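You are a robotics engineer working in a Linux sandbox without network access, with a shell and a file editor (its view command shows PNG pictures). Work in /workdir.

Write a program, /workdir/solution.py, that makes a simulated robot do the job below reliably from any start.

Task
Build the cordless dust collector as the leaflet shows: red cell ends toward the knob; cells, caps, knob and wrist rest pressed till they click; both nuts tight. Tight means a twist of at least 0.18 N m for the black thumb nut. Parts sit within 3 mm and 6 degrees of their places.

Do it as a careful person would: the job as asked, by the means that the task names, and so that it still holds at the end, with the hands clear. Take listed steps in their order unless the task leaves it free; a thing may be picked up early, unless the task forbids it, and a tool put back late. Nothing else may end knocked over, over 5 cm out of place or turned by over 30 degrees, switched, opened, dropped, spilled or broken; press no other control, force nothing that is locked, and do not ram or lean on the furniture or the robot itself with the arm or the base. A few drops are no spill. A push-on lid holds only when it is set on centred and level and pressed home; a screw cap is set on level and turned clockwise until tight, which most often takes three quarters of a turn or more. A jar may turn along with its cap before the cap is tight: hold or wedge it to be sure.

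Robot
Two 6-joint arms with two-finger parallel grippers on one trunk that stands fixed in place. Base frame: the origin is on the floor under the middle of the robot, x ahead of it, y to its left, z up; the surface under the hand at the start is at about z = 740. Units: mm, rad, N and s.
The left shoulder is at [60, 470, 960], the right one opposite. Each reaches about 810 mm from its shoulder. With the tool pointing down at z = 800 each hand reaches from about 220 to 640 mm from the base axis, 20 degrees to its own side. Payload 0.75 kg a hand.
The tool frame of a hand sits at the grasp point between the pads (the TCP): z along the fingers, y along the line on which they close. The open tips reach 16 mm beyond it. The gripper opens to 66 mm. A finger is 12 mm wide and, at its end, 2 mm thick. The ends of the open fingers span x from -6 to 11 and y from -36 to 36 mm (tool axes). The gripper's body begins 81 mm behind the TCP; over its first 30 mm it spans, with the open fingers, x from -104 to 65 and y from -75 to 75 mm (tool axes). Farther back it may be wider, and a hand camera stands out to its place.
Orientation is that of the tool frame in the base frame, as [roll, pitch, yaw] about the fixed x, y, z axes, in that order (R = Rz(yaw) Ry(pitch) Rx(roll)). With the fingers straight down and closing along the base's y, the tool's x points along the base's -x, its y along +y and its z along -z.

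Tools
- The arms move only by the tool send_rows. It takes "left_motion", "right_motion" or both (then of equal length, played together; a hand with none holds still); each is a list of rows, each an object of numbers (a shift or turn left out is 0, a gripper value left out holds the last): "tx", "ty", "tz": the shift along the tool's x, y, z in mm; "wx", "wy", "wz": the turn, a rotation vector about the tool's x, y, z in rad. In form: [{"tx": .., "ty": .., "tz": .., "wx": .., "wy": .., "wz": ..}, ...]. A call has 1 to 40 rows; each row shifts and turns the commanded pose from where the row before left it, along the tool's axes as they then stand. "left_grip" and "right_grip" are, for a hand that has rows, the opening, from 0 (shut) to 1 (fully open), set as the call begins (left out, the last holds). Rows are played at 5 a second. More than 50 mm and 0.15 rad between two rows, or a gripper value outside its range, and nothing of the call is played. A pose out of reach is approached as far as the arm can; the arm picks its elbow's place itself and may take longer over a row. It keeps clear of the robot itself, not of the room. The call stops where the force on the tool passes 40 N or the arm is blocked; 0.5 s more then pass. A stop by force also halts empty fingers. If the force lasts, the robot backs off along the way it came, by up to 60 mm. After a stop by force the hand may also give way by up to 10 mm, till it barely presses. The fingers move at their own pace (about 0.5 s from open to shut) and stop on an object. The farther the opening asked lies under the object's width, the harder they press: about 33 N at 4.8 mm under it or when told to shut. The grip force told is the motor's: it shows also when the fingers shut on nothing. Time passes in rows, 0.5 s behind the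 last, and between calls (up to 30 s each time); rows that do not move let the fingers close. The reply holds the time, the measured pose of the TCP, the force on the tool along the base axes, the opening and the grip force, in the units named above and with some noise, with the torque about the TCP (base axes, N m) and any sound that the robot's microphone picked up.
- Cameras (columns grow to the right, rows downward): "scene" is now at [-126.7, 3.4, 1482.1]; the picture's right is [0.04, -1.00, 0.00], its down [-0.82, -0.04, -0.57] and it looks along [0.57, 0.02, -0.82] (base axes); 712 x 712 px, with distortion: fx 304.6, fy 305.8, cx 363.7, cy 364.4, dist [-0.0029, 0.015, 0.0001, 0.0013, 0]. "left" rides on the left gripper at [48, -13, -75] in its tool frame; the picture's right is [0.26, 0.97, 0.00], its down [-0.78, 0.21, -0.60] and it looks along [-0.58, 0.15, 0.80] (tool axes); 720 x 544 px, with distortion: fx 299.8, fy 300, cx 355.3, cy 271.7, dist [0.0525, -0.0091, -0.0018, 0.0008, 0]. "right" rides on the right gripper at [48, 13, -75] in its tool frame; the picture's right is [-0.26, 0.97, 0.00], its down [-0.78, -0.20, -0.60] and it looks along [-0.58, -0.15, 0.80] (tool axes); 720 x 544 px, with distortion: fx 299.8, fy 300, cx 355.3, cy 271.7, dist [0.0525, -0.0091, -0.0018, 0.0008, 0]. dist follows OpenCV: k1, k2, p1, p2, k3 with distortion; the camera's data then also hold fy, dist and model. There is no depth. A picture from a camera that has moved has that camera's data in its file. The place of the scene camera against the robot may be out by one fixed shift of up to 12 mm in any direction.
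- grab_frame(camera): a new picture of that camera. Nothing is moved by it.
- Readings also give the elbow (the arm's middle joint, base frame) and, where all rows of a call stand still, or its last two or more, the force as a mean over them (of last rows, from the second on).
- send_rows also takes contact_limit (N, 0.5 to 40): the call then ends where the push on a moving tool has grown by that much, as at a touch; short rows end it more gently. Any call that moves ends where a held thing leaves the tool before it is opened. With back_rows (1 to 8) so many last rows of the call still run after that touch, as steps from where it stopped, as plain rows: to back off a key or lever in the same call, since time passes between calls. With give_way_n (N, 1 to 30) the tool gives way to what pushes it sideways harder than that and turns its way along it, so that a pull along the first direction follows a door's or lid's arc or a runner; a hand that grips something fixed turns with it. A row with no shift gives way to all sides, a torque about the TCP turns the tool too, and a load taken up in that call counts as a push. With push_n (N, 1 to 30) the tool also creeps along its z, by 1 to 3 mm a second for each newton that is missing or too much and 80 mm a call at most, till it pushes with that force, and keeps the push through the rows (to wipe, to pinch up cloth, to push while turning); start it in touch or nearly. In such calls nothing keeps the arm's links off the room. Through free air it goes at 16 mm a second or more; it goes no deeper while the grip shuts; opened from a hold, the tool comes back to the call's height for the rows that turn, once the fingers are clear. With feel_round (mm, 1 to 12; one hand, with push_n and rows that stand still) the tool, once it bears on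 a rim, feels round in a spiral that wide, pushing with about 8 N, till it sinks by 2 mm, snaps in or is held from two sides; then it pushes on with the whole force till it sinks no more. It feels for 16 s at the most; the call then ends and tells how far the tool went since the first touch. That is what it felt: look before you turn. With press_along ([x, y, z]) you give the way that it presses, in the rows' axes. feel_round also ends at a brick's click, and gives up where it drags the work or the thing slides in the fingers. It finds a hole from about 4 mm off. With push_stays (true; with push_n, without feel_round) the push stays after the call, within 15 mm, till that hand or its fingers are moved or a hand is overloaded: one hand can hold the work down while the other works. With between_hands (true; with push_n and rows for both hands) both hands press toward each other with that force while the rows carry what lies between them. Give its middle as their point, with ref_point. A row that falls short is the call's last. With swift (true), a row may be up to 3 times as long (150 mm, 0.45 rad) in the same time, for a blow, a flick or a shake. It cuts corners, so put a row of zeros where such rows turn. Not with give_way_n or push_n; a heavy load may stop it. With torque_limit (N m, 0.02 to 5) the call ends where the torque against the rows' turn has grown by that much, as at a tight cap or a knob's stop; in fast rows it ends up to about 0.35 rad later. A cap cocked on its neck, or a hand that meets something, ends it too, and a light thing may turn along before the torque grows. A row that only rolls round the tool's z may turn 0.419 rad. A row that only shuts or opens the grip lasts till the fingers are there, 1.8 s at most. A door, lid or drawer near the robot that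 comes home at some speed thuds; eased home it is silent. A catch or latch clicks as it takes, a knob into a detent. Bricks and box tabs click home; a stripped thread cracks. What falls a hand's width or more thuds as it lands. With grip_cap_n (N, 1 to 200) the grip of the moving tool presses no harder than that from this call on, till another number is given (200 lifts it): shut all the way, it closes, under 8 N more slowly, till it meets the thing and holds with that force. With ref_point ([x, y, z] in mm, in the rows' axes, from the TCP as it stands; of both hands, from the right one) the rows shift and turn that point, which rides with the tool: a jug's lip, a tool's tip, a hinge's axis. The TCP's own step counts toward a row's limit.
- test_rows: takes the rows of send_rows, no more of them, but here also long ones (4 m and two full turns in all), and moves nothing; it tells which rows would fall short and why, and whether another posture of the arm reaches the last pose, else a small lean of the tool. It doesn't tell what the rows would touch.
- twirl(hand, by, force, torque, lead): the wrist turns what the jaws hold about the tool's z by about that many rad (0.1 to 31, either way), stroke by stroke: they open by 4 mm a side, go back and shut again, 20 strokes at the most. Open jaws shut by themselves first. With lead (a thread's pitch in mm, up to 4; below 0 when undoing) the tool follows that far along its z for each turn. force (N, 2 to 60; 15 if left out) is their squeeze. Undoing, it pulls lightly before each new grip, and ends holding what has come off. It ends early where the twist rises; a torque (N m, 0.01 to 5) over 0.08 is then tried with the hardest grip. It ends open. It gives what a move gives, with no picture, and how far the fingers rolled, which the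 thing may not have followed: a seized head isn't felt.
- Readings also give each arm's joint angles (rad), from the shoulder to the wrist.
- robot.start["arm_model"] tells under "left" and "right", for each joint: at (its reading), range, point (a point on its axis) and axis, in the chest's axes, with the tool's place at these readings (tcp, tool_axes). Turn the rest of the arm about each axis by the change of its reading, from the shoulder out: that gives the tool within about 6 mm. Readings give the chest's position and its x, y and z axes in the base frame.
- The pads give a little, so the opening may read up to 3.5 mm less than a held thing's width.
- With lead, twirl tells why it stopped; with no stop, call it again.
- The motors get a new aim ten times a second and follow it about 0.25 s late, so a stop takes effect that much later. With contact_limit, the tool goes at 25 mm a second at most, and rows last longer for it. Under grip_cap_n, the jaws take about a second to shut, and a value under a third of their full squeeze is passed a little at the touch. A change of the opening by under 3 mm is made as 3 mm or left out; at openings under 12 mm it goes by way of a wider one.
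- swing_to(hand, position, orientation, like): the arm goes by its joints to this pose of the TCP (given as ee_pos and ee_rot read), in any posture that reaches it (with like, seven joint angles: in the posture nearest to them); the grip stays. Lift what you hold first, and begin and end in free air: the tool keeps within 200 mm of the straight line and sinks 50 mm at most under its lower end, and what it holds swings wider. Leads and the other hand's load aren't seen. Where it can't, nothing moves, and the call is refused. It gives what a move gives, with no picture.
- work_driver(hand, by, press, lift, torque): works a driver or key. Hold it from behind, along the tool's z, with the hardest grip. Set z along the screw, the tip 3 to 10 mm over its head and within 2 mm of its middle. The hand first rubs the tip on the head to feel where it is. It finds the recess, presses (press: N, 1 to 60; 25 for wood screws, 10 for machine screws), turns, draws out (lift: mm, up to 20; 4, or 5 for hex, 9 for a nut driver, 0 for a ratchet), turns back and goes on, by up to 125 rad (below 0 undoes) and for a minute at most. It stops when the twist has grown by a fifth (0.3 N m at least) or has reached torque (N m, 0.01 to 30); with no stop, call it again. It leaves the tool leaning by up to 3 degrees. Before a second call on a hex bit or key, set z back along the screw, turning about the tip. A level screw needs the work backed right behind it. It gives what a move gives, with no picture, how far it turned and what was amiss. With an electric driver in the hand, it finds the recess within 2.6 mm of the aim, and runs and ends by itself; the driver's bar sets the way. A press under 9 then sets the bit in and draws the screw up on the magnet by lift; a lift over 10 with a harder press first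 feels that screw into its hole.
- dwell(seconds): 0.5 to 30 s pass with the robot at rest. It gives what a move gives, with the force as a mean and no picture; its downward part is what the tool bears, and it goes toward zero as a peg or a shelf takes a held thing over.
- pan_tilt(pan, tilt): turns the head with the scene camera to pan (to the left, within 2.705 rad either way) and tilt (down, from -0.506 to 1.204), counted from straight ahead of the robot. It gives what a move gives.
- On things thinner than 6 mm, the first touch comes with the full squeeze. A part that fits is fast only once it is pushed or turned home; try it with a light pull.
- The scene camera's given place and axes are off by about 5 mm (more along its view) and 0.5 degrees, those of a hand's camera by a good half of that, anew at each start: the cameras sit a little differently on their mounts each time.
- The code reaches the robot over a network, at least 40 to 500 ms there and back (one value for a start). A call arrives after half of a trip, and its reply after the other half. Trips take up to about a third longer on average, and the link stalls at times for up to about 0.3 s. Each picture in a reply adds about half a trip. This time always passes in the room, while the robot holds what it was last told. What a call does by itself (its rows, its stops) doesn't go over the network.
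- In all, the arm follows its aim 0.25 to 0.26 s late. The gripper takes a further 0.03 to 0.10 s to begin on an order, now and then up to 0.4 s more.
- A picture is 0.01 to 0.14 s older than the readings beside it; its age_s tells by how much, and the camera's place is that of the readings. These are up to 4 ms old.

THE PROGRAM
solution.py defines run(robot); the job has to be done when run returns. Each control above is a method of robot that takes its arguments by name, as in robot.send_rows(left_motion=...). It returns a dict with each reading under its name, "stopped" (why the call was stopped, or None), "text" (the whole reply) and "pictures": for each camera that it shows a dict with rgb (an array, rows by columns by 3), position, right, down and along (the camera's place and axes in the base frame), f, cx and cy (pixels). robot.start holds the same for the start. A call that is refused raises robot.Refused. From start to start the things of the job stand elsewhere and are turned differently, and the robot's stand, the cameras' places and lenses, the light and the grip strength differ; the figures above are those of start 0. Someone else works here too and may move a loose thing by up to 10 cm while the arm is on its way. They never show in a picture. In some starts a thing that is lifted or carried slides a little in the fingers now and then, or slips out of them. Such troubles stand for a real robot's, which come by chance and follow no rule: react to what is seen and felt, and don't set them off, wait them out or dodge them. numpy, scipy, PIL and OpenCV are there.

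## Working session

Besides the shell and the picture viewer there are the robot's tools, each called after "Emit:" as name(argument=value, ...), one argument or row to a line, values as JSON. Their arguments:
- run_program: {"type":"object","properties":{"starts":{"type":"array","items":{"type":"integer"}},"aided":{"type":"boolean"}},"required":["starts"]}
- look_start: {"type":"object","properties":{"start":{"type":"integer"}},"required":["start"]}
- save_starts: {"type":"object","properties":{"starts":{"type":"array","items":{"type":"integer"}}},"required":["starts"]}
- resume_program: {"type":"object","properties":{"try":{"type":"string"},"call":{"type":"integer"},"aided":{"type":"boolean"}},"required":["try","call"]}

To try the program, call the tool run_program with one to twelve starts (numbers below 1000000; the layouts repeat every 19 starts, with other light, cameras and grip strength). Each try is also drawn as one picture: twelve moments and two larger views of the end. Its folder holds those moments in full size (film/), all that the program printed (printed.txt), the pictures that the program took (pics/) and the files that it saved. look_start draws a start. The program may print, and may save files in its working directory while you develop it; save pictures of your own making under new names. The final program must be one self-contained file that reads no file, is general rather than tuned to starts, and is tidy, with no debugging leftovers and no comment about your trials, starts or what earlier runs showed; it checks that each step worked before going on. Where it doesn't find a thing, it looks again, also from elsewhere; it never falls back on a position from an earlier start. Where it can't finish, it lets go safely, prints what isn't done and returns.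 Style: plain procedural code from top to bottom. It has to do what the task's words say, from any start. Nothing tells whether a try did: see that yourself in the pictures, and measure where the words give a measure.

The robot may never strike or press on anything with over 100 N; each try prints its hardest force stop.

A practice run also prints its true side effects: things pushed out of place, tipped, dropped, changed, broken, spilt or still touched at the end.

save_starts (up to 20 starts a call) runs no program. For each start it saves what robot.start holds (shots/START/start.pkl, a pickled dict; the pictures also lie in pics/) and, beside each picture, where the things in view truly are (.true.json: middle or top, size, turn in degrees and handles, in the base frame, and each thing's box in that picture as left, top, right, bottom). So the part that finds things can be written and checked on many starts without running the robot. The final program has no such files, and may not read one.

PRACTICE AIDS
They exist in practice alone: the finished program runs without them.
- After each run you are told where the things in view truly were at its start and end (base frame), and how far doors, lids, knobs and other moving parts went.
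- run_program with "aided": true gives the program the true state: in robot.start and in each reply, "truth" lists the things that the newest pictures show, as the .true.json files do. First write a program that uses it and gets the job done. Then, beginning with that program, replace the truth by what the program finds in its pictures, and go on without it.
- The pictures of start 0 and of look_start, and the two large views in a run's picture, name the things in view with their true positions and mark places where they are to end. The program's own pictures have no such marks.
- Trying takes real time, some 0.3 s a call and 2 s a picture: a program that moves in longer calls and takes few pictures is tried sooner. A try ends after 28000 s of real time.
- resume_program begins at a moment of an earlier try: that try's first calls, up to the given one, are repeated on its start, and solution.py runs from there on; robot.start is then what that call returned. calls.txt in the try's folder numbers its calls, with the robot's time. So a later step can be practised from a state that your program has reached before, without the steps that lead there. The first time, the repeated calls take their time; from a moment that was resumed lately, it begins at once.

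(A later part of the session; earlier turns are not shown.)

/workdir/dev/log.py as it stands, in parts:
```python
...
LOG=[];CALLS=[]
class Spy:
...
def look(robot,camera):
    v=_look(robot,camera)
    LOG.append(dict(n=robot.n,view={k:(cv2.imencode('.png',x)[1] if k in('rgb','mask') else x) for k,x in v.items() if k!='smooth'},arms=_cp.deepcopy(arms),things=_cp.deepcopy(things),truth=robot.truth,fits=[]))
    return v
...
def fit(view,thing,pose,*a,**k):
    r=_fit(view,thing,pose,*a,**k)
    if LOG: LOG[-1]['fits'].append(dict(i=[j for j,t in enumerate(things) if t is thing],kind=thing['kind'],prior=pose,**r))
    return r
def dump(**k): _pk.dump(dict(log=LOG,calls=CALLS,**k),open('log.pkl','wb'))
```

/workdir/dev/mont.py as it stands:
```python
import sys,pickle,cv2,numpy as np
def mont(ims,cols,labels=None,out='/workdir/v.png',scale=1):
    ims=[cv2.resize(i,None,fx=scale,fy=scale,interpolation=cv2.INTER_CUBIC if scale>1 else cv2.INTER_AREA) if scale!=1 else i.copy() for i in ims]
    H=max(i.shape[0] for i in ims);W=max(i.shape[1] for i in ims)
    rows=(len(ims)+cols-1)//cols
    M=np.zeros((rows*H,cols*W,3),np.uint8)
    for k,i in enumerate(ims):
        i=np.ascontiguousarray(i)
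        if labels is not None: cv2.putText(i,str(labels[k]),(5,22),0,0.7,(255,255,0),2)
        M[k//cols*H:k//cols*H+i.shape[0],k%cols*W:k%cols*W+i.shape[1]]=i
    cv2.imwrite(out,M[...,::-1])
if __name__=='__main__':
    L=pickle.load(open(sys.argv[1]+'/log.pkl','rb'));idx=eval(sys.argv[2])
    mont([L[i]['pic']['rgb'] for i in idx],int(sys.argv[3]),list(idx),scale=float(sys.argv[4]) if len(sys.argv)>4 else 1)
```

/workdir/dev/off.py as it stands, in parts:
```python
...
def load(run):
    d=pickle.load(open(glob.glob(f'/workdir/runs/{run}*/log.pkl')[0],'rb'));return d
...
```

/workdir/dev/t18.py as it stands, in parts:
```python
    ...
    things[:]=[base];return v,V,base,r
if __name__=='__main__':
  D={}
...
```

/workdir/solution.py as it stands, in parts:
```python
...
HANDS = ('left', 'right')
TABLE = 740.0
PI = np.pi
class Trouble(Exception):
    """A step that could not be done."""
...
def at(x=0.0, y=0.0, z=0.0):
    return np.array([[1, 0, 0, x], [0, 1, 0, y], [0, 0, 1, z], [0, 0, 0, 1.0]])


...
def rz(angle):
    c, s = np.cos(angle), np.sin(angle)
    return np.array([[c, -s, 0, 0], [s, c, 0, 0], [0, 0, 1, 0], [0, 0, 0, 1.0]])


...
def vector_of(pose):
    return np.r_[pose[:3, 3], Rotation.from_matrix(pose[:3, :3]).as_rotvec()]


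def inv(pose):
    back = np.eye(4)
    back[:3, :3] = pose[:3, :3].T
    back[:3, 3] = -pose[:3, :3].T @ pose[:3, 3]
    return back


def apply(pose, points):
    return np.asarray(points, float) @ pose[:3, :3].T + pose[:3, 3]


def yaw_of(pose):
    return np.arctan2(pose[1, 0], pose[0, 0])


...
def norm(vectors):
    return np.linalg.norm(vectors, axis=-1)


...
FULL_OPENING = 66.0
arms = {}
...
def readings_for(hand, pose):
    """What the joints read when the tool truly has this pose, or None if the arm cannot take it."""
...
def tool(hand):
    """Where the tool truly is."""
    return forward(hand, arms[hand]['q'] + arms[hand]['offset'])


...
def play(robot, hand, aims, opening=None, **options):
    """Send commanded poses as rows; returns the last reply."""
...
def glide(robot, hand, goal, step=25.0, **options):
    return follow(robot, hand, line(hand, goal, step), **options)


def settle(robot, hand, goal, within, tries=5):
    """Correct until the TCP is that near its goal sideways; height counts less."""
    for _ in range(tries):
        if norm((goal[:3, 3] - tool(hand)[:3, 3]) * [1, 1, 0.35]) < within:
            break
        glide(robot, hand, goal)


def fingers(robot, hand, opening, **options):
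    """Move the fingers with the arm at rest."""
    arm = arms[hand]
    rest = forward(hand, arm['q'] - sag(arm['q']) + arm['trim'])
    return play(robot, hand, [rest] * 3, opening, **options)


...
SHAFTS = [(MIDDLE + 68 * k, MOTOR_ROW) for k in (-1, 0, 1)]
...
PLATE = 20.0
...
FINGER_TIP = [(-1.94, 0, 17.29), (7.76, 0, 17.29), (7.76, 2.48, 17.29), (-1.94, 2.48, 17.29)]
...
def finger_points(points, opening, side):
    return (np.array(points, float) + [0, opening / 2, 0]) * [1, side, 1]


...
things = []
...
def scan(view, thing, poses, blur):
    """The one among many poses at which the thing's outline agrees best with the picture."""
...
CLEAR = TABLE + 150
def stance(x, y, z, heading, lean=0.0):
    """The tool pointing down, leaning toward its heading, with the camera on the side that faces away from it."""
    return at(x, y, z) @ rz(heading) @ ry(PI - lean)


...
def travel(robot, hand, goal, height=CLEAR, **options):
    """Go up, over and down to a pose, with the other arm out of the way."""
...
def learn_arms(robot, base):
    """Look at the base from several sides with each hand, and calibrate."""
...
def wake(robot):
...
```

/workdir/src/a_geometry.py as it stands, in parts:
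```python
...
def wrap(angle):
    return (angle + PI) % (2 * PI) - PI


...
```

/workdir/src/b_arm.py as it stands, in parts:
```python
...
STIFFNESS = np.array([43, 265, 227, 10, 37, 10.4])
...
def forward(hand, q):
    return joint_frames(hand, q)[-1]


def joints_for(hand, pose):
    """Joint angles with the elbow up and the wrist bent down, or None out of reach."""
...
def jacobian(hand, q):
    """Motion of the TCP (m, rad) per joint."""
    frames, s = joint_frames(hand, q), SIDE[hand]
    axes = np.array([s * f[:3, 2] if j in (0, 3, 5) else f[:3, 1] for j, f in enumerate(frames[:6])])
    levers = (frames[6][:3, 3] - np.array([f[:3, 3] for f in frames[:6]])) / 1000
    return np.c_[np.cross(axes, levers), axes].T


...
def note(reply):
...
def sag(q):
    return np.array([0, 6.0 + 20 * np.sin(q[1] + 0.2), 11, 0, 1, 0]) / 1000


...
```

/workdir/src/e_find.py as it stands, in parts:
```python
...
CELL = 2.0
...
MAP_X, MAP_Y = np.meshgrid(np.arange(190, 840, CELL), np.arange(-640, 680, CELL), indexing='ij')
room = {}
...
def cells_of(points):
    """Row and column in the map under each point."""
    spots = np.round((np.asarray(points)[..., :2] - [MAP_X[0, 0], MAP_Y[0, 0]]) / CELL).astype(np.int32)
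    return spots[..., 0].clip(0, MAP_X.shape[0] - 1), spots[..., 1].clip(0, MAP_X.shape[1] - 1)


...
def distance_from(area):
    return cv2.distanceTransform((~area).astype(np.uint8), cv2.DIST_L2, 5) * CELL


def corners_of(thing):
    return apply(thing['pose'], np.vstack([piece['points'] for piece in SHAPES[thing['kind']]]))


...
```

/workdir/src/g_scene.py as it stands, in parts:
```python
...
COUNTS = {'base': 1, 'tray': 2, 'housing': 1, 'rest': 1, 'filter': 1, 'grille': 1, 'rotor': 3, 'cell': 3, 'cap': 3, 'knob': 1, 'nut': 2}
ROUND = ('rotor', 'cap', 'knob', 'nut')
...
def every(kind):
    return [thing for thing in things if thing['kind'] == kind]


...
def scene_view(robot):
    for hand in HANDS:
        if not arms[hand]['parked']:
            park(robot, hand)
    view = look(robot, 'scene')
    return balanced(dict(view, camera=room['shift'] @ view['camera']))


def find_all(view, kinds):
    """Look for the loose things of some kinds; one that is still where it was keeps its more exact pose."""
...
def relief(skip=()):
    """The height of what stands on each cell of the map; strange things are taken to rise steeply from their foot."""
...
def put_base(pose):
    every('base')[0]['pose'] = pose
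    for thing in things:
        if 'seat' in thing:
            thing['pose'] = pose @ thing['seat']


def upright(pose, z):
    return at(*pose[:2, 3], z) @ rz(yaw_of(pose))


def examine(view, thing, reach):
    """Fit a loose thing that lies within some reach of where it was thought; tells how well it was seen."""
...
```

```bash
cd /workdir && python3 - <<'E'
s=open('src/e_find.py').read()
s=s.replace("    return cv2.distanceTransform((~area).astype(np.uint8), cv2.DIST_L2, 5) * CELL","    return cv2.distanceTransform((~area).astype(np.uint8), cv2.DIST_L2, 5).clip(0, 1000) * CELL")
open('src/e_find.py','w').write(s)
s=open('src/g_scene.py').read()
s+='''

def notice(view, thing, reach):
    """Update a loose thing from a hand camera's view, if it shows there."""
    found = examine(view, thing, reach)
    seen = found['share'] > 0.6 and found['count'] >= 12
    if seen:
        thing.update(pose=found['pose'], seen=True)
    return seen


def notice_base(view, reach=0):
    """Update the base from a hand camera's view, if it shows there."""
    base = every('base')[0]
    prior = upright(base['pose'], TABLE + PLATE)
    if reach:
        steps = np.linspace(-reach, reach, 15)
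        prior = scan(view, base, [at(x, y) @ prior @ rz(turn) for turn in steps / 120 for x in steps for y in steps], 2)
    put_base(prior)
    found = fit(view, base, prior, [3, 3, 1, 0.003, 0.003, 0.02], (12, 8, 5, 3, 2))
    seen = found['share'] > 0.65 and found['count'] >= 40
    if seen:
        put_base(found['pose'])
    return seen


def get_ready(robot):
    """Find the base, calibrate on it, and then find everything else."""
    room.update(shift=np.eye(4), bare=MAP_X > 0, strange=MAP_X < 0)
    wake(robot)
    view = scene_view(robot)
    find_all(view, ['base'])
    if not every('base'):
        raise Trouble('the base was not found')
    base = every('base')[0]
    rough = base['pose']
    learn_arms(robot, base)
    room['shift'] = at(*(base['pose'] - rough)[:2, 3])
    find_all(dict(view, camera=room['shift'] @ view['camera']), list(COUNTS)[1:])
'''
open('src/g_scene.py','w').write(s)
E
cat > src/h_plan.py <<'E'


# ---------------------------------------------------------------- choosing grips

# Per kind: the width between the pads, the fingertips' height over the part's origin, the grip's sideways place,
# and the height over its seat at which the part first meets what takes it.
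GRIPS = {'base': (26, 2, 0, 0), 'rotor': (26, 9.5, 0, 24), 'cap': (17.6, 2.5, 0, 6), 'cell': (17.7, -4.5, 0, 10),
         'knob': (23.8, 3, 0, 10), 'rest': (56, 22, 0, 22), 'housing': (3.8, 49, 40.4, 86), 'filter': (5.7, 12.5, 0, 27),
         'grille': (5.6, 4, 0, 14), 'nut': (25.8, 3.5, 0, 12)}
LEANS = np.radians([0, 8, -8, 15, -15, 21, -21, 27, -27, 32, 37, 42])
PAD = at(3.3, 0, 13.3)


def span(kind):
    """How wide the fingers open for a part."""
    return min(FULL_OPENING, max(20, GRIPS[kind][0] + 11))


def underside(opening):
    """Points all over what faces down on the gripper."""
    tip, root = np.array(FINGER_TIP), np.array([(-26, 6, -50), (20, 5, -32), (20, 24, -32), (-24, 24, -40)])
    steps = np.linspace(0, 1, 6)
    finger = [(1 - t) * (tip[i - 1] * s + tip[i] * (1 - s)) + t * (root[i - 1] * s + root[i] * (1 - s))
              for i in range(4) for s in steps[1:] for t in np.linspace(0, 1, 12)]
    body = [(x, y, z) for low, high, half, z in ((-30, 35, 75, -78), (35, 65, 36, -70), (-104, -30, 36, -81))
            for x in np.linspace(low, high, (high - low) // 5 + 1) for y in np.linspace(-half, half, half * 2 // 5 + 1)]
    return np.vstack([finger_points(finger, opening, side) for side in (-1, 1)] + [body])


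def grips_on(kind):
    """The ways to hold a part: a cost and the tool's pose in the part's axes each."""
    _, height, aside, _ = GRIPS[kind]
    for lean in LEANS:
        for along in (0, -35, 35) if kind == 'rest' else [0]:
            for across in {aside, -aside}:
                for heading in (0, PI) if kind == 'cell' else [0]:
                    tip = height + 4 * np.cos(lean) + 4.85 * abs(np.sin(lean))
                    yield (lean / 0.35) ** 2 + abs(along) / 35, stance(along, across, tip, heading, lean) @ inv(PAD)


def turns_of(kind):
    """The turns about the upright that make no difference to a part."""
    return np.arange(24) * PI / 12 if kind in ROUND + ('base',) else [0] if kind == 'cell' else [0, PI]


def obstacles(kind, skip=()):
    heights = relief(skip)
    return dict(points=underside(span(kind)), near=cv2.dilate(heights, cv2.getStructuringElement(cv2.MORPH_CROSS, (3, 3))),
                wide=cv2.dilate(heights, cv2.getStructuringElement(cv2.MORPH_ELLIPSE, (9, 9))))


def strain(hand, pose, lift):
    """How awkward it is for an arm to come down on a pose from above."""
    cost = 0.0
    for height in (0, lift):
        q = readings_for(hand, at(z=height) @ pose)
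        if q is None or q[2] < 0.45 or abs(q[5]) > 2.85:
            return np.inf
        cost = max(cost, (max(0, 0.85 - q[2]) / 0.25) ** 2 + (q[5] / 4) ** 2)
    return cost


def best_pose(hand, kind, place, grip, lift, around=None, shun=()):
    """The cheapest pose of the tool that has this grip on a part at some place, and its cost."""
    best = (np.inf, None)
    for turn in turns_of(kind):
        pose = place @ rz(turn) @ grip
        cost = strain(hand, pose, lift) + 5 * sum(abs(pose[:3, 1] @ other[:3, 1]) > 0.85 for other in shun)
        if cost < best[0] and around:
            points = apply(pose, around['points'])
            cells = cells_of(points)
            cost += 20 * np.any(around['near'][cells] > points[:, 2]) + min(4, np.sum(around['wide'][cells] > points[:, 2]) / 4)
        best = (cost, pose) if cost < best[0] else best
    return best


def ways_to_move(thing, start, end, hands=HANDS):
    """Ways to take a part from one place to another in one grip, cheapest first: cost, hand, grip and the tool's two poses."""
    kind, ways = thing['kind'], []
    around = obstacles(kind, [thing])
    for hand in hands:
        for cost, grip in grips_on(kind):
            if not ways or cost < min(way[0] for way in ways):
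                put, down = best_pose(hand, kind, end, grip, GRIPS[kind][3] + 15, around)
                if down is not None:
                    take, up = best_pose(hand, kind, start, grip, 40, around, thing.get('shun', ()))
                    ways += [(cost + take + put, hand, grip, up, down)] if up is not None else []
    return sorted(ways, key=lambda way: way[0])
E
cat > src/i_hands.py <<'E'


# ---------------------------------------------------------------- taking, carrying and seating parts

def carry_height(hand, thing):
    """How high the TCP has to be for a held thing to pass over the studs."""
    return max(CLEAR, TABLE + PLATE + 102 + tool(hand)[2, 3] - corners_of(thing)[:, 2].min())


def grasp(robot, hand, thing, pose):
    """From just above a part, go down and take hold of it; tells whether that worked."""
    arm, kind = arms[hand], thing['kind']
    width, height = GRIPS[kind][:2]
    above = at(z=corners_of(thing)[:, 2].max() - thing['pose'][2, 3] - height + 4) @ pose
    glide(robot, hand, above, 15, opening=span(kind))
    settle(robot, hand, above, 1.5, 3)
    trim = arm['trim']
    glide(robot, hand, pose, 6)
    settle(robot, hand, pose, 0.8, 2)
    if tool(hand)[2, 3] - pose[2, 3] > 2.5:
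        arm['trim'] = trim
        return False
    fingers(robot, hand, 0)
    if not width - 4 < arm['opening'] < width + 2:
        fingers(robot, hand, span(kind))
        return False
    aside = (inv(tool(hand)) @ pose)[1, 3]
    arm.update(holding=thing, hold=at(y=-aside) @ inv(tool(hand)) @ thing['pose'])
    return True


def see_held(view, hand):
    """Update how a part sits in the fingers; tells whether it is there."""
    arm = arms[hand]
    thing = arm['holding']
    found = fit(view, thing, tool(hand) @ arm['hold'], [1, 1, 0.6, 0.015, 0.015, 0.04], (8, 5, 3, 2))
    thing['pose'] = found['pose']
    arm['hold'] = inv(tool(hand)) @ found['pose']
    return found['share'] > 0.6


def seated_pose(hand, seat):
    """The tool's pose that puts the held part on its seat, turned as little as possible from where it is."""
    arm = arms[hand]
    place = every('base')[0]['pose'] @ seat
    turn = yaw_of(inv(place) @ tool(hand) @ arm['hold'])
    return place @ rz(turn if arm['holding']['kind'] in ROUND else PI * np.round(turn / PI)) @ inv(arm['hold'])
E
cat > dev/state.py <<'E'
import base64 as _b64, zlib as _zl
def checkpoint(robot,name):
    _pk.dump(dict(n=robot.n,arms=arms,things=things,room=room,extra=EXTRA),open(f'cp_{name}.pkl','wb'));print('CHECKPOINT',name,'call',robot.n,'clock',robot.last['clock'])
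EXTRA={}
def resume(robot):
    d=_pk.loads(_zl.decompress(_b64.b64decode(STATE)));arms.update(d['arms']);things[:]=d['things'];room.update(d['room']);EXTRA.update(d['extra']);robot.n=d['n']
def err(hand,goal):
    t=tool(hand);return np.r_[t[:3,3]-goal[:3,3],np.degrees(Rotation.from_matrix(t[:3,:3]@goal[:3,:3].T).as_rotvec())]
E
cat > dev/build.py <<'E'
import glob,sys,base64,zlib
def core(): return '\n\n\n'.join(open(f).read().strip() for f in sorted(glob.glob('/workdir/src/?_*.py')))+'\n'
if __name__=='__main__':
    s=core()
    for f in sys.argv[1:]:
        if f.endswith('.pkl'): s+='\nSTATE='+repr(base64.b64encode(zlib.compress(open(f,'rb').read())))
        else: s+='\n'+open(f).read()
    open('/workdir/solution.py','w').write(s.rstrip()+'\n')
E
cat > dev/x4.py <<'E'
def fetch(robot,thing,seat):
    base=every('base')[0];kind=thing['kind']
    cost,hand,grip,up,down=ways_to_move(thing,thing['pose'],base['pose']@seat)[0];print(kind,'plan',round(cost,2),hand,'lean',np.degrees(np.arccos(-up[2,2])).round(),readings_for(hand,up),readings_for(hand,down))
    travel(robot,hand,at(z=45)@up,opening=66);v=look(robot,hand);p0=thing['pose']
    print(' seen',notice(v,thing,18),thing['pose'][:3,3]-p0[:3,3],LOG[-1]['fits'][-1]['share'])
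    up=min([thing['pose']@rz(a)@grip for a in (np.arange(360)*PI/180 if kind in ROUND else turns_of(kind))],key=lambda p:norm((p-up)[:3,:3].ravel()))
    print(' grasp',grasp(robot,hand,thing,up),err(hand,up),arms[hand]['opening'])
    h0=arms[hand]['hold'];glide(robot,hand,at(z=25)@tool(hand),8);v=look(robot,hand);print(' held',see_held(v,hand),vector_of(inv(h0)@arms[hand]['hold'])*[1,1,1,57,57,57],LOG[-1]['fits'][-1]['share'])
    travel(robot,hand,at(z=GRIPS[kind][3]+12)@down,carry_height(hand,thing));h0=arms[hand]['hold'];b0=base['pose']
    v=look(robot,hand);print(' held',see_held(v,hand),vector_of(inv(h0)@arms[hand]['hold'])*[1,1,1,57,57,57],LOG[-1]['fits'][-1]['share'],'base',notice_base(v),vector_of(inv(b0)@base['pose'])*[1,1,1,57,57,57],LOG[-1]['fits'][-1]['count'])
    return hand
def run(robot):
    robot=Spy(robot)
    try:
        get_ready(robot);checkpoint(robot,'ready')
        th=min(every('rotor'),key=lambda t:t['pose'][1,3]);seat=at(*SHAFTS[2],12)
        hand=fetch(robot,th,seat);checkpoint(robot,'hover');goal=seated_pose(hand,seat)
        for i in range(4): glide(robot,hand,at(z=27)@goal,5);print(err(hand,goal),arms[hand]['force'])
        for z in (22,18,14): r=glide(robot,hand,at(z=z)@goal,3,free=False);print(z,err(hand,goal),arms[hand]['force'])
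        look(robot,hand)
        if err(hand,goal)[2]>21:
            r=play(robot,hand,[arms[hand]['aim']]*3,push_n=8,feel_round=4);print(r['text'],err(hand,goal))
        look(robot,hand)
    finally: dump()
E
python3 dev/build.py dev/log.py dev/state.py dev/x4.py && python3 -c "import solution"
```

```text
(no output)
```

Emit:
run_program(
  starts=[0],
)

```text
start 0: the program ran to its end; ended at 105 s after 46 calls; force stops 0; side effects: dust rotor2 is still touched; picture: runs/010_start0/film.png
truly, at the start (base frame, mm): collector base middle [431.0, 62.0, 793.0], turned -88.0 degrees; fan rotor middle [539.0, -160.0, 753.0], turned -90.0 degrees; fan rotor middle [538.0, -248.0, 753.0], turned -90.0 degrees; fan rotor middle [538.0, -336.0, 753.0], turned -90.0 degrees; fan housing middle [543.0, 372.0, 780.0], turned -88.0 degrees; pleated filter middle [431.0, 368.0, 764.0], turned -88.0 degrees; collector grille middle [323.0, 365.0, 760.0], turned -88.0 degrees; rotor cap middle [464.0, -140.0, 751.0], turned -90.0 degrees; rotor cap middle [464.0, -183.0, 751.0], turned -90.0 degrees; rotor cap middle [464.0, -226.0, 751.0], turned -90.0 degrees; battery cell middle [392.0, -160.0, 757.0], turned -90.0 degrees; battery cell middle [392.0, -248.0, 757.0], turned -90.0 degrees; battery cell middle [459.0, -413.0, 749.0], turned 8.0 degrees; black thumb nut middle [366.0, -366.0, 751.0], turned -24.0 degrees; black thumb nut middle [463.0, -313.0, 751.0], turned -90.0 degrees; wrist rest middle [303.0, -247.0, 767.0], turned -90.0 degrees
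truly, at the end (base frame, mm): collector base middle [428.0, 57.0, 793.0], turned -90.0 degrees; fan rotor middle [539.0, -160.0, 753.0], turned -90.0 degrees; fan rotor middle [538.0, -248.0, 753.0], turned -90.0 degrees; fan rotor middle [468.0, 7.0, 781.0], turned -29.0 degrees; fan housing middle [543.0, 372.0, 780.0], turned -88.0 degrees; pleated filter middle [431.0, 368.0, 764.0], turned -88.0 degrees; collector grille middle [323.0, 365.0, 760.0], turned -88.0 degrees; rotor cap middle [464.0, -140.0, 751.0], turned -90.0 degrees; rotor cap middle [463.0, -183.0, 751.0], turned -90.0 degrees; rotor cap middle [463.0, -227.0, 751.0], turned -90.0 degrees; battery cell middle [392.0, -160.0, 757.0], turned -90.0 degrees; battery cell middle [391.0, -248.0, 757.0], turned -90.0 degrees; battery cell middle [459.0, -413.0, 749.0], turned 8.0 degrees; black thumb nut middle [365.0, -366.0, 751.0], turned -24.0 degrees; black thumb nut middle [462.0, -313.0, 751.0], turned -90.0 degrees; wrist rest middle [303.0, -247.0, 767.0], turned -90.0 degrees
CHECKPOINT ready call 26 clock 61.8
rotor plan 1.12 right lean 21.0 [0.26 0.58 1.81 0.03 0.38 0.05] [ 0.79  0.99  0.87  0.27  0.97 -0.61]
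 seen True [ 1.67 -1.04  0.37] 0.8322981366459627
 grasp True [-0.1  -0.92 -0.77  0.11  0.18 -0.21] 23.9
 held True [-0.99  0.28 -0.43 -0.26  0.16 -0.45] 0.7659574468085106
 held True [ 0.05  0.02 -0.08  0.06  0.18 -0.47] 0.7592592592592593 base True [-0.32 -0.17  0.21  0.15  0.05 -0.09] 265
CHECKPOINT hover call 36 clock 83.0
[ 0.83  2.06 32.24  0.24 -0.46  0.17] [5.5 6.2 1.3]
[-0.91  0.35 24.94 -0.04  0.02  0.12] [0.7 1.6 2.1]
[-0.57 -0.69 25.94 -0.26  0.3   0.06] [-2.6 -1.9 -4.8]
[ 0.98 -0.33 24.75  0.04 -0.12 -0.15] [13.5 13.  -2.7]
22 [ 0.97 -0.52 24.66  0.02 -0.22 -0.19] [-10.3 -10.4   6. ]
18 [ 2.39  1.76 24.63  0.75 -0.6  -0.33] [-4.7 -5.7  4.9]
14 [ 2.24  1.88 24.41  0.99 -0.77 -0.12] [ 7.2  6.7 10.4]
  STOP 45 send_rows stopped in row 3 (right hand): it sank and bears again, or is held from two sides; the commanded pose is now the measured one
clock: 104.6
left_ee_pos: [313.7, 593.6, 1056.4]
left_ee_rot: [3.141, 0.002, -1.094]
left_wrist_force: [-0.3, 0.8, 0.0]
left_mean force: [0.96, 0.17, 0.26]
left_ft_torque: [-0.04, 0.03, 0.03]
left_opening: 66.0
left_finger_force: 0.1
left_joint angles: [-0.452, -0.253, 0.0, 1.855, 0.0, 1.539, 1.593]
left_elbow: [44.0, 462.0, 1265.1]
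right_ee_pos: [471.3, 3.0, 802.6]
right_ee_rot: [3.093, 0.419, -1.854]
right_wrist_force: [8.8, 7.0, 3.2]
right_mean force: [-0.69, -0.52, 10.14]
right_ft_torque: [-0.3, 0.16, -0.01]
right_opening: 23.9
right_finger_force: 33.2
right_joint angles: [0.778, 0.941, 0.0, 0.984, 0.314, 0.894, -0.681]
right_elbow: [257.9, -275.1, 1089.0]
right joints allow a turn about the tool's z of: [3.665, -2.269]
the right tool went since the first touch: [-6.9, -10.0, -25.4]
chest position: [-0.0, -0.2, 960.0]
chest axes: [[1.0, 0.0, 0.0002], [0.0, 1.0, 0.0001], [-0.0002, -0.0001, 1.0]]
head pan, tilt: [0.044, 0.969]
stopped in row 3 (right hand): it sank and bears again, or is held from two sides; the commanded pose is now the measured one [-4.62 -7.95 -0.56  1.34 -0.35  1.24]
```

```bash
cd /workdir && cat >> dev/log.py <<'E'
_play=play
PLAYS=[]
def play(robot,hand,aims,opening=None,**o):
    q0=arms[hand]['q'].copy();r=_play(robot,hand,aims,opening,**o)
    PLAYS.append(dict(n=robot.n,hand=hand,q0=q0,aims=[joints_for(hand,a) for a in aims],q=arms[hand]['q'].copy(),force=arms[hand]['force'],stopped=r['stopped'],trim=arms[hand]['trim'],clock=r['clock'],text=r['text']))
    return r
E
sed -i 's/dict(log=LOG,calls=CALLS,/dict(log=LOG,calls=CALLS,plays=PLAYS,/' dev/log.py
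cat > dev/x5.py <<'E'
def run(robot):
    robot=Spy(robot);resume(robot);hand='right';arm=arms[hand];np.set_printoptions(precision=1)
    try:
        glide(robot,hand,at(z=15)@tool(hand));q0=arm['q'].copy();c0=q0-sag(q0)
        def go(d,rows=1,tag=''):
            play(robot,hand,[forward(hand,c0+np.array(d)/1000)]*rows);print(tag,np.array(d,float),'->',(arm['q']-q0)*1000,forward(hand,arm['q'])[:3,3]-forward(hand,q0)[:3,3])
        for i in range(3): go([0]*6,1,'hold')
        go([0]*6,10,'hold10')
        for s in (1,-1):
            for k in range(2,26,2): go(s*k*np.array([.5,1,1,.6,.6,.7]),1,'ramp')
            for i in range(3): go(s*k*np.array([.5,1,1,.6,.6,.7]),1,'same')
            go(s*k*np.array([.5,1,1,.6,.6,.7]),15,'same15')
            note(robot.dwell(seconds=3));print('dwell',(arm['q']-q0)*1000)
            c0=arm['q']-sag(arm['q']);q0=arm['q'].copy()
    finally: dump()
E
python3 dev/build.py dev/log.py dev/state.py runs/010_start0/cp_hover.pkl dev/x5.py; sed -n 30,40p runs/010_start0/calls.txt | cut -c1-150
```

```text
30 75.0 s send_rows
31 76.2 s send_rows
32 77.6 s send_rows
33 77.7 s grab_frame
34 79.2 s send_rows
35 83.0 s send_rows
36 83.1 s grab_frame
37 84.5 s send_rows
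38 85.5 s send_rows
39 86.3 s send_rows
40 87.1 s send_rows
```

Emit:
resume_program(
  try="010_start0",
  call=36,
)

```text
start 0: the program ran to its end; ended at 128 s after 39 calls; force stops 0; side effects: dust rotor2 is still touched; picture: runs/011_start0/film.png
truly, at the start (base frame, mm): collector base middle [431.0, 62.0, 793.0], turned -88.0 degrees; fan rotor middle [539.0, -160.0, 753.0], turned -90.0 degrees; fan rotor middle [538.0, -248.0, 753.0], turned -90.0 degrees; fan rotor middle [538.0, -336.0, 753.0], turned -90.0 degrees; fan housing middle [543.0, 372.0, 780.0], turned -88.0 degrees; pleated filter middle [431.0, 368.0, 764.0], turned -88.0 degrees; collector grille middle [323.0, 365.0, 760.0], turned -88.0 degrees; rotor cap middle [464.0, -140.0, 751.0], turned -90.0 degrees; rotor cap middle [464.0, -183.0, 751.0], turned -90.0 degrees; rotor cap middle [464.0, -226.0, 751.0], turned -90.0 degrees; battery cell middle [392.0, -160.0, 757.0], turned -90.0 degrees; battery cell middle [392.0, -248.0, 757.0], turned -90.0 degrees; battery cell middle [459.0, -413.0, 749.0], turned 8.0 degrees; black thumb nut middle [366.0, -366.0, 751.0], turned -24.0 degrees; black thumb nut middle [463.0, -313.0, 751.0], turned -90.0 degrees; wrist rest middle [303.0, -247.0, 767.0], turned -90.0 degrees
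truly, at the end (base frame, mm): collector base middle [431.0, 62.0, 793.0], turned -88.0 degrees; fan rotor middle [539.0, -160.0, 753.0], turned -90.0 degrees; fan rotor middle [538.0, -248.0, 753.0], turned -90.0 degrees; fan rotor middle [478.0, 17.0, 830.0], turned -29.0 degrees; fan housing middle [543.0, 372.0, 780.0], turned -88.0 degrees; pleated filter middle [431.0, 368.0, 764.0], turned -88.0 degrees; collector grille middle [323.0, 365.0, 760.0], turned -88.0 degrees; rotor cap middle [464.0, -140.0, 751.0], turned -90.0 degrees; rotor cap middle [463.0, -183.0, 751.0], turned -90.0 degrees; rotor cap middle [463.0, -227.0, 751.0], turned -90.0 degrees; battery cell middle [392.0, -160.0, 757.0], turned -90.0 degrees; battery cell middle [391.0, -248.0, 757.0], turned -90.0 degrees; battery cell middle [459.0, -413.0, 749.0], turned 8.0 degrees; black thumb nut middle [365.0, -366.0, 751.0], turned -24.0 degrees; black thumb nut middle [462.0, -313.0, 751.0], turned -90.0 degrees; wrist rest middle [303.0, -247.0, 767.0], turned -90.0 degrees
7  9.1 -4.6  2.6 19.8  7.8] [-4.5 -0.9 -5.2]
ramp [ 8.  16.  16.   9.6  9.6 11.2] -> [ 2.9 10.2 -1.9  6.1 15.5  5.6] [-4.9 -0.4 -6.4]
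ramp [ 9.  18.  18.  10.8 10.8 12.6] -> [ 3.4 11.4  5.5  8.   9.8  5.3] [-5.9 -0.6 -9.4]
ramp [10. 20. 20. 12. 12. 14.] -> [ 4.8 17.4  7.2  8.6 23.9 12.5] [ -9.5  -2.5 -14.5]
ramp [11.  22.  22.  13.2 13.2 15.4] -> [ 5.6 17.4  7.3 10.  18.8 10.4] [ -9.3  -1.4 -14.2]
ramp [12.  24.  24.  14.4 14.4 16.8] -> [ 6.5 17.3 16.3 11.1 14.5 12.9] [-10.8  -1.9 -17. ]
same [12.  24.  24.  14.4 14.4 16.8] -> [ 6.7 17.1 17.3 11.2 13.6 12.8] [-10.9  -1.9 -17.2]
same [12.  24.  24.  14.4 14.4 16.8] -> [ 6.8 16.8 18.2 11.2 13.  12.7] [-11.   -1.9 -17.3]
same [12.  24.  24.  14.4 14.4 16.8] -> [ 7.1 17.4 17.1 10.5 14.2 13.5] [-11.1  -1.9 -17.4]
same15 [12.  24.  24.  14.4 14.4 16.8] -> [ 6.9 18.3 17.2 12.6 14.4 12.2] [-11.4  -1.8 -17.9]
dwell [ 7.7 19.7 15.4 11.1 16.3 13.9]
ramp [-1.  -2.  -2.  -1.2 -1.2 -1.4] -> [  0.3  -1.  -10.5   0.8  10.3  -1.4] [0.1 0.9 3.8]
ramp [-2.  -4.  -4.  -2.4 -2.4 -2.8] -> [ -0.1   0.1 -13.8  -2.4   8.7  -2. ] [1.4 1.  4.2]
ramp [-3.  -6.  -6.  -3.6 -3.6 -4.2] -> [ -0.1   0.7 -21.2  -7.4  12.   -1.2] [2.7 1.2 6. ]
ramp [-4.  -8.  -8.  -4.8 -4.8 -5.6] -> [ -0.2   0.3 -22.7  -6.1   0.9  -6. ] [4.5 3.  7.4]
ramp [ -5. -10. -10.  -6.  -6.  -7.] -> [ -0.4  -1.5 -21.7  -5.6   8.   -5. ] [3.5 2.1 7.9]
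ramp [ -6.  -12.  -12.   -7.2  -7.2  -8.4] -> [ -1.1  -2.8 -20.5  -4.9   3.7  -6.2] [4.3 2.3 8.5]
ramp [ -7.  -14.  -14.   -8.4  -8.4  -9.8] -> [ -1.4  -1.3 -24.1  -9.8  -4.9  -6.1] [6.8 3.1 9.1]
ramp [ -8.  -16.  -16.   -9.6  -9.6 -11.2] -> [ -1.4  -2.8 -21.7 -10.9  -4.1  -5.7] [6.5 2.6 9.1]
ramp [ -9.  -18.  -18.  -10.8 -10.8 -12.6] -> [ -3.3  -0.8 -27.8 -12.    2.   -6. ] [7.5 1.8 9.6]
ramp [-10. -20. -20. -12. -12. -14.] -> [ -3.6  -3.3 -42.9 -14.6   8.5  -6.6] [ 9.7  3.3 16.1]
ramp [-11.  -22.  -22.  -13.2 -13.2 -15.4] -> [ -3.7  -1.7 -46.8 -19.5   0.1  -6.1] [12.1  4.2 16.8]
ramp [-12.  -24.  -24.  -14.4 -14.4 -16.8] -> [ -4.3  -2.5 -44.7 -19.5  -1.2  -8.9] [12.3  3.8 16.6]
same [-12.  -24.  -24.  -14.4 -14.4 -16.8] -> [ -4.9  -2.3 -45.8 -19.4  -0.2  -9.3] [12.6  3.6 16.8]
same [-12.  -24.  -24.  -14.4 -14.4 -16.8] -> [ -4.9  -2.5 -46.1 -19.4   0.2  -9.2] [12.6  3.6 17. ]
same [-12.  -24.  -24.  -14.4 -14.4 -16.8] -> [ -5.5  -4.5 -42.3 -17.8  -3.  -10.8] [12.7  3.5 17.2]
same15 [-12.  -24.  -24.  -14.4 -14.4 -16.8] -> [ -5.8  -5.7 -42.  -19.4  -3.1  -8.4] [13.1  3.2 17.8]
dwell [ -6.1  -6.5 -43.2 -19.6  -1.1  -8.1]
```

```bash
cd /workdir/dev && cat > t24.py <<'E'
from off import *
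d=load('011');h='right';np.set_printoptions(precision=1)
C={c['n']:c for c in d['calls']};E=[];Q=[]
def eul(P): return Rotation.from_matrix(P[:3,:3]).as_euler('xyz')
for p in d['plays'][1:]:
    r=C[p['n']]['reply'];q=p['q'];W=np.r_[r.get(h+'_mean force',r[h+'_wrist_force']),r[h+'_ft_torque']]
    tau=jacobian(h,q).T@W;a=q-tau/STIFFNESS-sag(q);A=forward(h,a);B=forward(h,p['aims'][-1])
    e=np.r_[A[:3,3]-B[:3,3],wrap(eul(A)-eul(B))*1000];b=np.r_[B[:3,3],eul(B)*100];ro=(np.round(b)-b)*[1,1,1,10,10,10]
    E.append(e);Q.append(ro);print(p['n'],e,'  round',ro,' joint',(a-p['aims'][-1])*1000)
E=np.array(E);Q=np.array(Q)
print([np.corrcoef(np.diff(E[:,i]),np.diff(Q[:,i]))[0,1].round(2) for i in range(6)])
E
python3 t24.py
```

```text
38 [21.9  7.4 21.8 52.2 97.1 -9.7]   round [ 0.4  0.5  0.4 -0.4  5.   2.1]  joint [-14.6  -8.5 -27.6   6.5 -73.7   0.3]
39 [ 21.4   7.2  22.   47.6  95.6 -13. ]   round [ 0.4  0.5  0.4 -0.4  5.   2.1]  joint [-15.1  -8.5 -28.9   8.5 -69.4   1.9]
40 [20.8  6.  20.4 49.4 86.9 -7.7]   round [ 0.4  0.5  0.4 -0.4  5.   2.1]  joint [-14.8  -7.2 -28.6   4.  -63.4  -0.6]
41 [ 17.5   7.   18.4  37.9  80.4 -11.8]   round [ 0.4  0.5  0.4 -0.4  5.   2.1]  joint [-11.5  -4.6 -29.2   8.  -55.4   3.2]
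42 [ 18.2  14.6  26.1  44.3 116.1  -8.8]   round [-0.4  0.5  0.4  4.1 -1.   4. ]  joint [ -6.5  -8.7 -35.6  21.3 -79.4   0.5]
43 [ 0.6  1.3  3.9 -4.1  5.5 -8.9]   round [-0.1 -0.5  0.4 -1.5  3.  -4. ]  joint [ -0.1   0.2 -11.9   2.6   6.8   9.1]
44 [-14.    3.8  -1.5 -31.9 -25.1   6.9]   round [ 0.1 -0.4  0.5  2.9 -2.9 -2.1]  joint [15.3  2.4 -4.9 12.2 38.6  4.2]
45 [-11.3   2.3  -1.3 -23.5 -22.8   9.5]   round [ 0.4 -0.4 -0.5 -2.8  1.2 -0.2]  joint [12.2  0.9 -2.3  7.7 32.5  0.5]
46 [ -3.    0.3   2.7 -10.8  -8.1  -3.6]   round [-0.3 -0.4 -0.5  1.6 -4.7  1.6]  joint [ 2.3 -1.3 -8.5  2.3 20.6  7. ]
47 [ 6.5  3.3  9.  17.2 26.8 -3.9]   round [-0.1 -0.3 -0.5 -4.1 -0.6  3.5]  joint [ -2.2  -1.5 -20.8  -4.  -10.6   7.1]
48 [  0.3  11.   12.6  -5.8  45.8 -11.4]   round [ 0.2 -0.2 -0.5  0.2  3.5 -4.7]  joint [  6.1  -4.1 -22.1  23.  -14.9   8.7]
49 [ 1.6  9.6 12.  -2.7 44.5 -8. ]   round [ 0.5 -0.2 -0.4  4.4 -2.4 -2.9]  joint [  3.5  -4.2 -20.5  21.7 -15.4   3.6]
50 [ -8.2   0.5  -1.1 -15.8 -22.2   9.3]   round [-0.2 -0.1 -0.4 -1.3  1.8 -1.1]  joint [ 8.3  1.2 -3.2  2.1 29.3  0. ]
51 [ 18.6  13.7  24.7  14.8 116.  -43. ]   round [ 0.1 -0.  -0.5  2.9 -4.1  0.6]  joint [-12.3 -10.5 -31.   36.6 -74.6  13. ]
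52 [-13.    5.5  -0.1 -28.2 -15.7   6.3]   round [ 0.3  0.1 -0.5 -2.9  0.1  2.4]  joint [15.9  2.4 -6.7 14.4 29.8  4.9]
53 [ -8.9  -0.5  -0.4 -21.7 -24.7   4.5]   round [-0.4  0.2 -0.5  1.2  4.3  4.1]  joint [ 7.1 -1.9  0.5  5.4 33.1  2.4]
54 [ -3.7   1.6   2.4 -12.   -2.4  -5.2]   round [-0.4  0.2 -0.5  1.2  4.3  4.1]  joint [ 3.7 -2.9 -2.4  6.8 11.3  6.7]
55 [ -4.5   2.8   2.9 -15.    1.3  -4.5]   round [-0.4  0.2 -0.5  1.2  4.3  4.1]  joint [ 4.7 -3.5 -1.9 11.7  9.6  4.4]
56 [ -4.2   2.6   2.4 -10.1  -0.4   0.3]   round [-0.4  0.2 -0.5  1.2  4.3  4.1]  joint [ 5.3 -2.5 -2.9  7.2  9.5  2.7]
57 [ -0.9   1.6   3.7 -12.5   6.8 -11.8]   round [-0.4  0.2 -0.5  1.2  4.3  4.1]  joint [-0.6 -3.1 -4.3 11.6  5.1  6.4]
59 [ 27.2  -0.8  17.   47.6  78.1 -25.3]   round [ 0.4 -0.4 -0.1 -2.5  1.3 -0.6]  joint [-27.8  -6.7 -24.2  -2.7 -60.9   2.9]
60 [10.9 -2.3  5.3 30.8 16.8  8.9]   round [ 0.1 -0.4 -0.1  3.3 -2.9 -2.3]  joint [-10.5   0.5 -15.1 -14.5 -11.8  -8.8]
61 [20.4  3.6 14.9 47.8 68.5 -5.2]   round [-0.1 -0.5 -0.1 -1.   3.  -4.1]  joint [-15.3  -1.1 -30.   -5.1 -50.8  -2.1]
62 [-18.3  -3.2 -12.5 -30.3 -72.5  30.4]   round [-0.4  0.5 -0.1  4.7 -1.1  4. ]  joint [17.7 14.4 -1.4 -9.1 67.7 -6.4]
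63 [ 14.9   2.7  10.4  25.8  52.6 -10.8]   round [ 0.3  0.4 -0.1  0.4  4.8  2.2]  joint [-13.5   1.3 -23.7   5.1 -35.9  -1.6]
64 [ 6.8  3.2  6.8 11.3 30.8 -4.1]   round [ 0.1  0.4 -0.1 -3.9  0.7  0.3]  joint [ -5.1   1.4 -17.3   6.  -16.4  -1.3]
65 [-12.1  -6.5 -11.3 -26.  -68.7  10.4]   round [-0.2  0.3 -0.2  1.7 -3.4 -1.5]  joint [  8.4  12.1  -1.2 -14.1  61.7   5.2]
66 [ -4.3  -1.8  -5.4 -10.1 -24.9   6.2]   round [-0.4  0.3 -0.2 -2.7  2.6 -3.5]  joint [ 3.   8.8 -5.2 -3.8 23.6 -1.1]
67 [ 9.7  1.6  4.5 29.9 25.9 11.4]   round [ 0.3  0.3 -0.3  2.9 -1.4  4.6]  joint [ -6.2   6.5 -20.6  -7.6 -20.1  -9.8]
68 [10.6 -3.6  2.2 24.2  3.7  1.6]   round [ 0.1  0.3 -0.3 -1.5  4.5  2.7]  joint [-10.9  11.5 -28.5 -18.    3.2   0.3]
69 [ -21.6   -5.1  -17.7  -38.3 -101.1   26.5]   round [-0.2  0.3 -0.3  4.   0.5  0.7]  joint [ 22.   23.9 -10.2 -21.2  93.5   5.5]
70 [-18.2  -2.9 -14.3 -40.2 -76.9  19.2]   round [-0.4  0.3 -0.4 -0.5 -3.4 -1.3]  joint [ 16.7  21.  -11.1  -6.5  77.3   0.9]
71 [-12.   -9.  -15.1 -28.6 -85.5  17.1]   round [-0.4  0.3 -0.4 -0.5 -3.4 -1.3]  joint [  6.6  21.6 -11.8 -19.8  80.1  -1.1]
72 [ -9.7  -9.9 -14.  -22.9 -83.2  14.3]   round [-0.4  0.3 -0.4 -0.5 -3.4 -1.3]  joint [  4.3  20.6 -13.1 -24.1  77.3   1.5]
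73 [-14.1  -5.4 -13.3 -32.8 -74.1  15.9]   round [-0.4  0.3 -0.4 -0.5 -3.4 -1.3]  joint [ 10.6  18.7  -9.5 -10.9  72.3  -0.1]
74 [-13.   -5.  -11.9 -30.7 -68.8  13.1]   round [-0.4  0.3 -0.4 -0.5 -3.4 -1.3]  joint [  9.9  17.1 -10.  -10.5  68.3   1.9]
[np.float64(0.35), np.float64(0.15), np.float64(0.07), np.float64(-0.24), np.float64(0.04), np.float64(0.24)]
```

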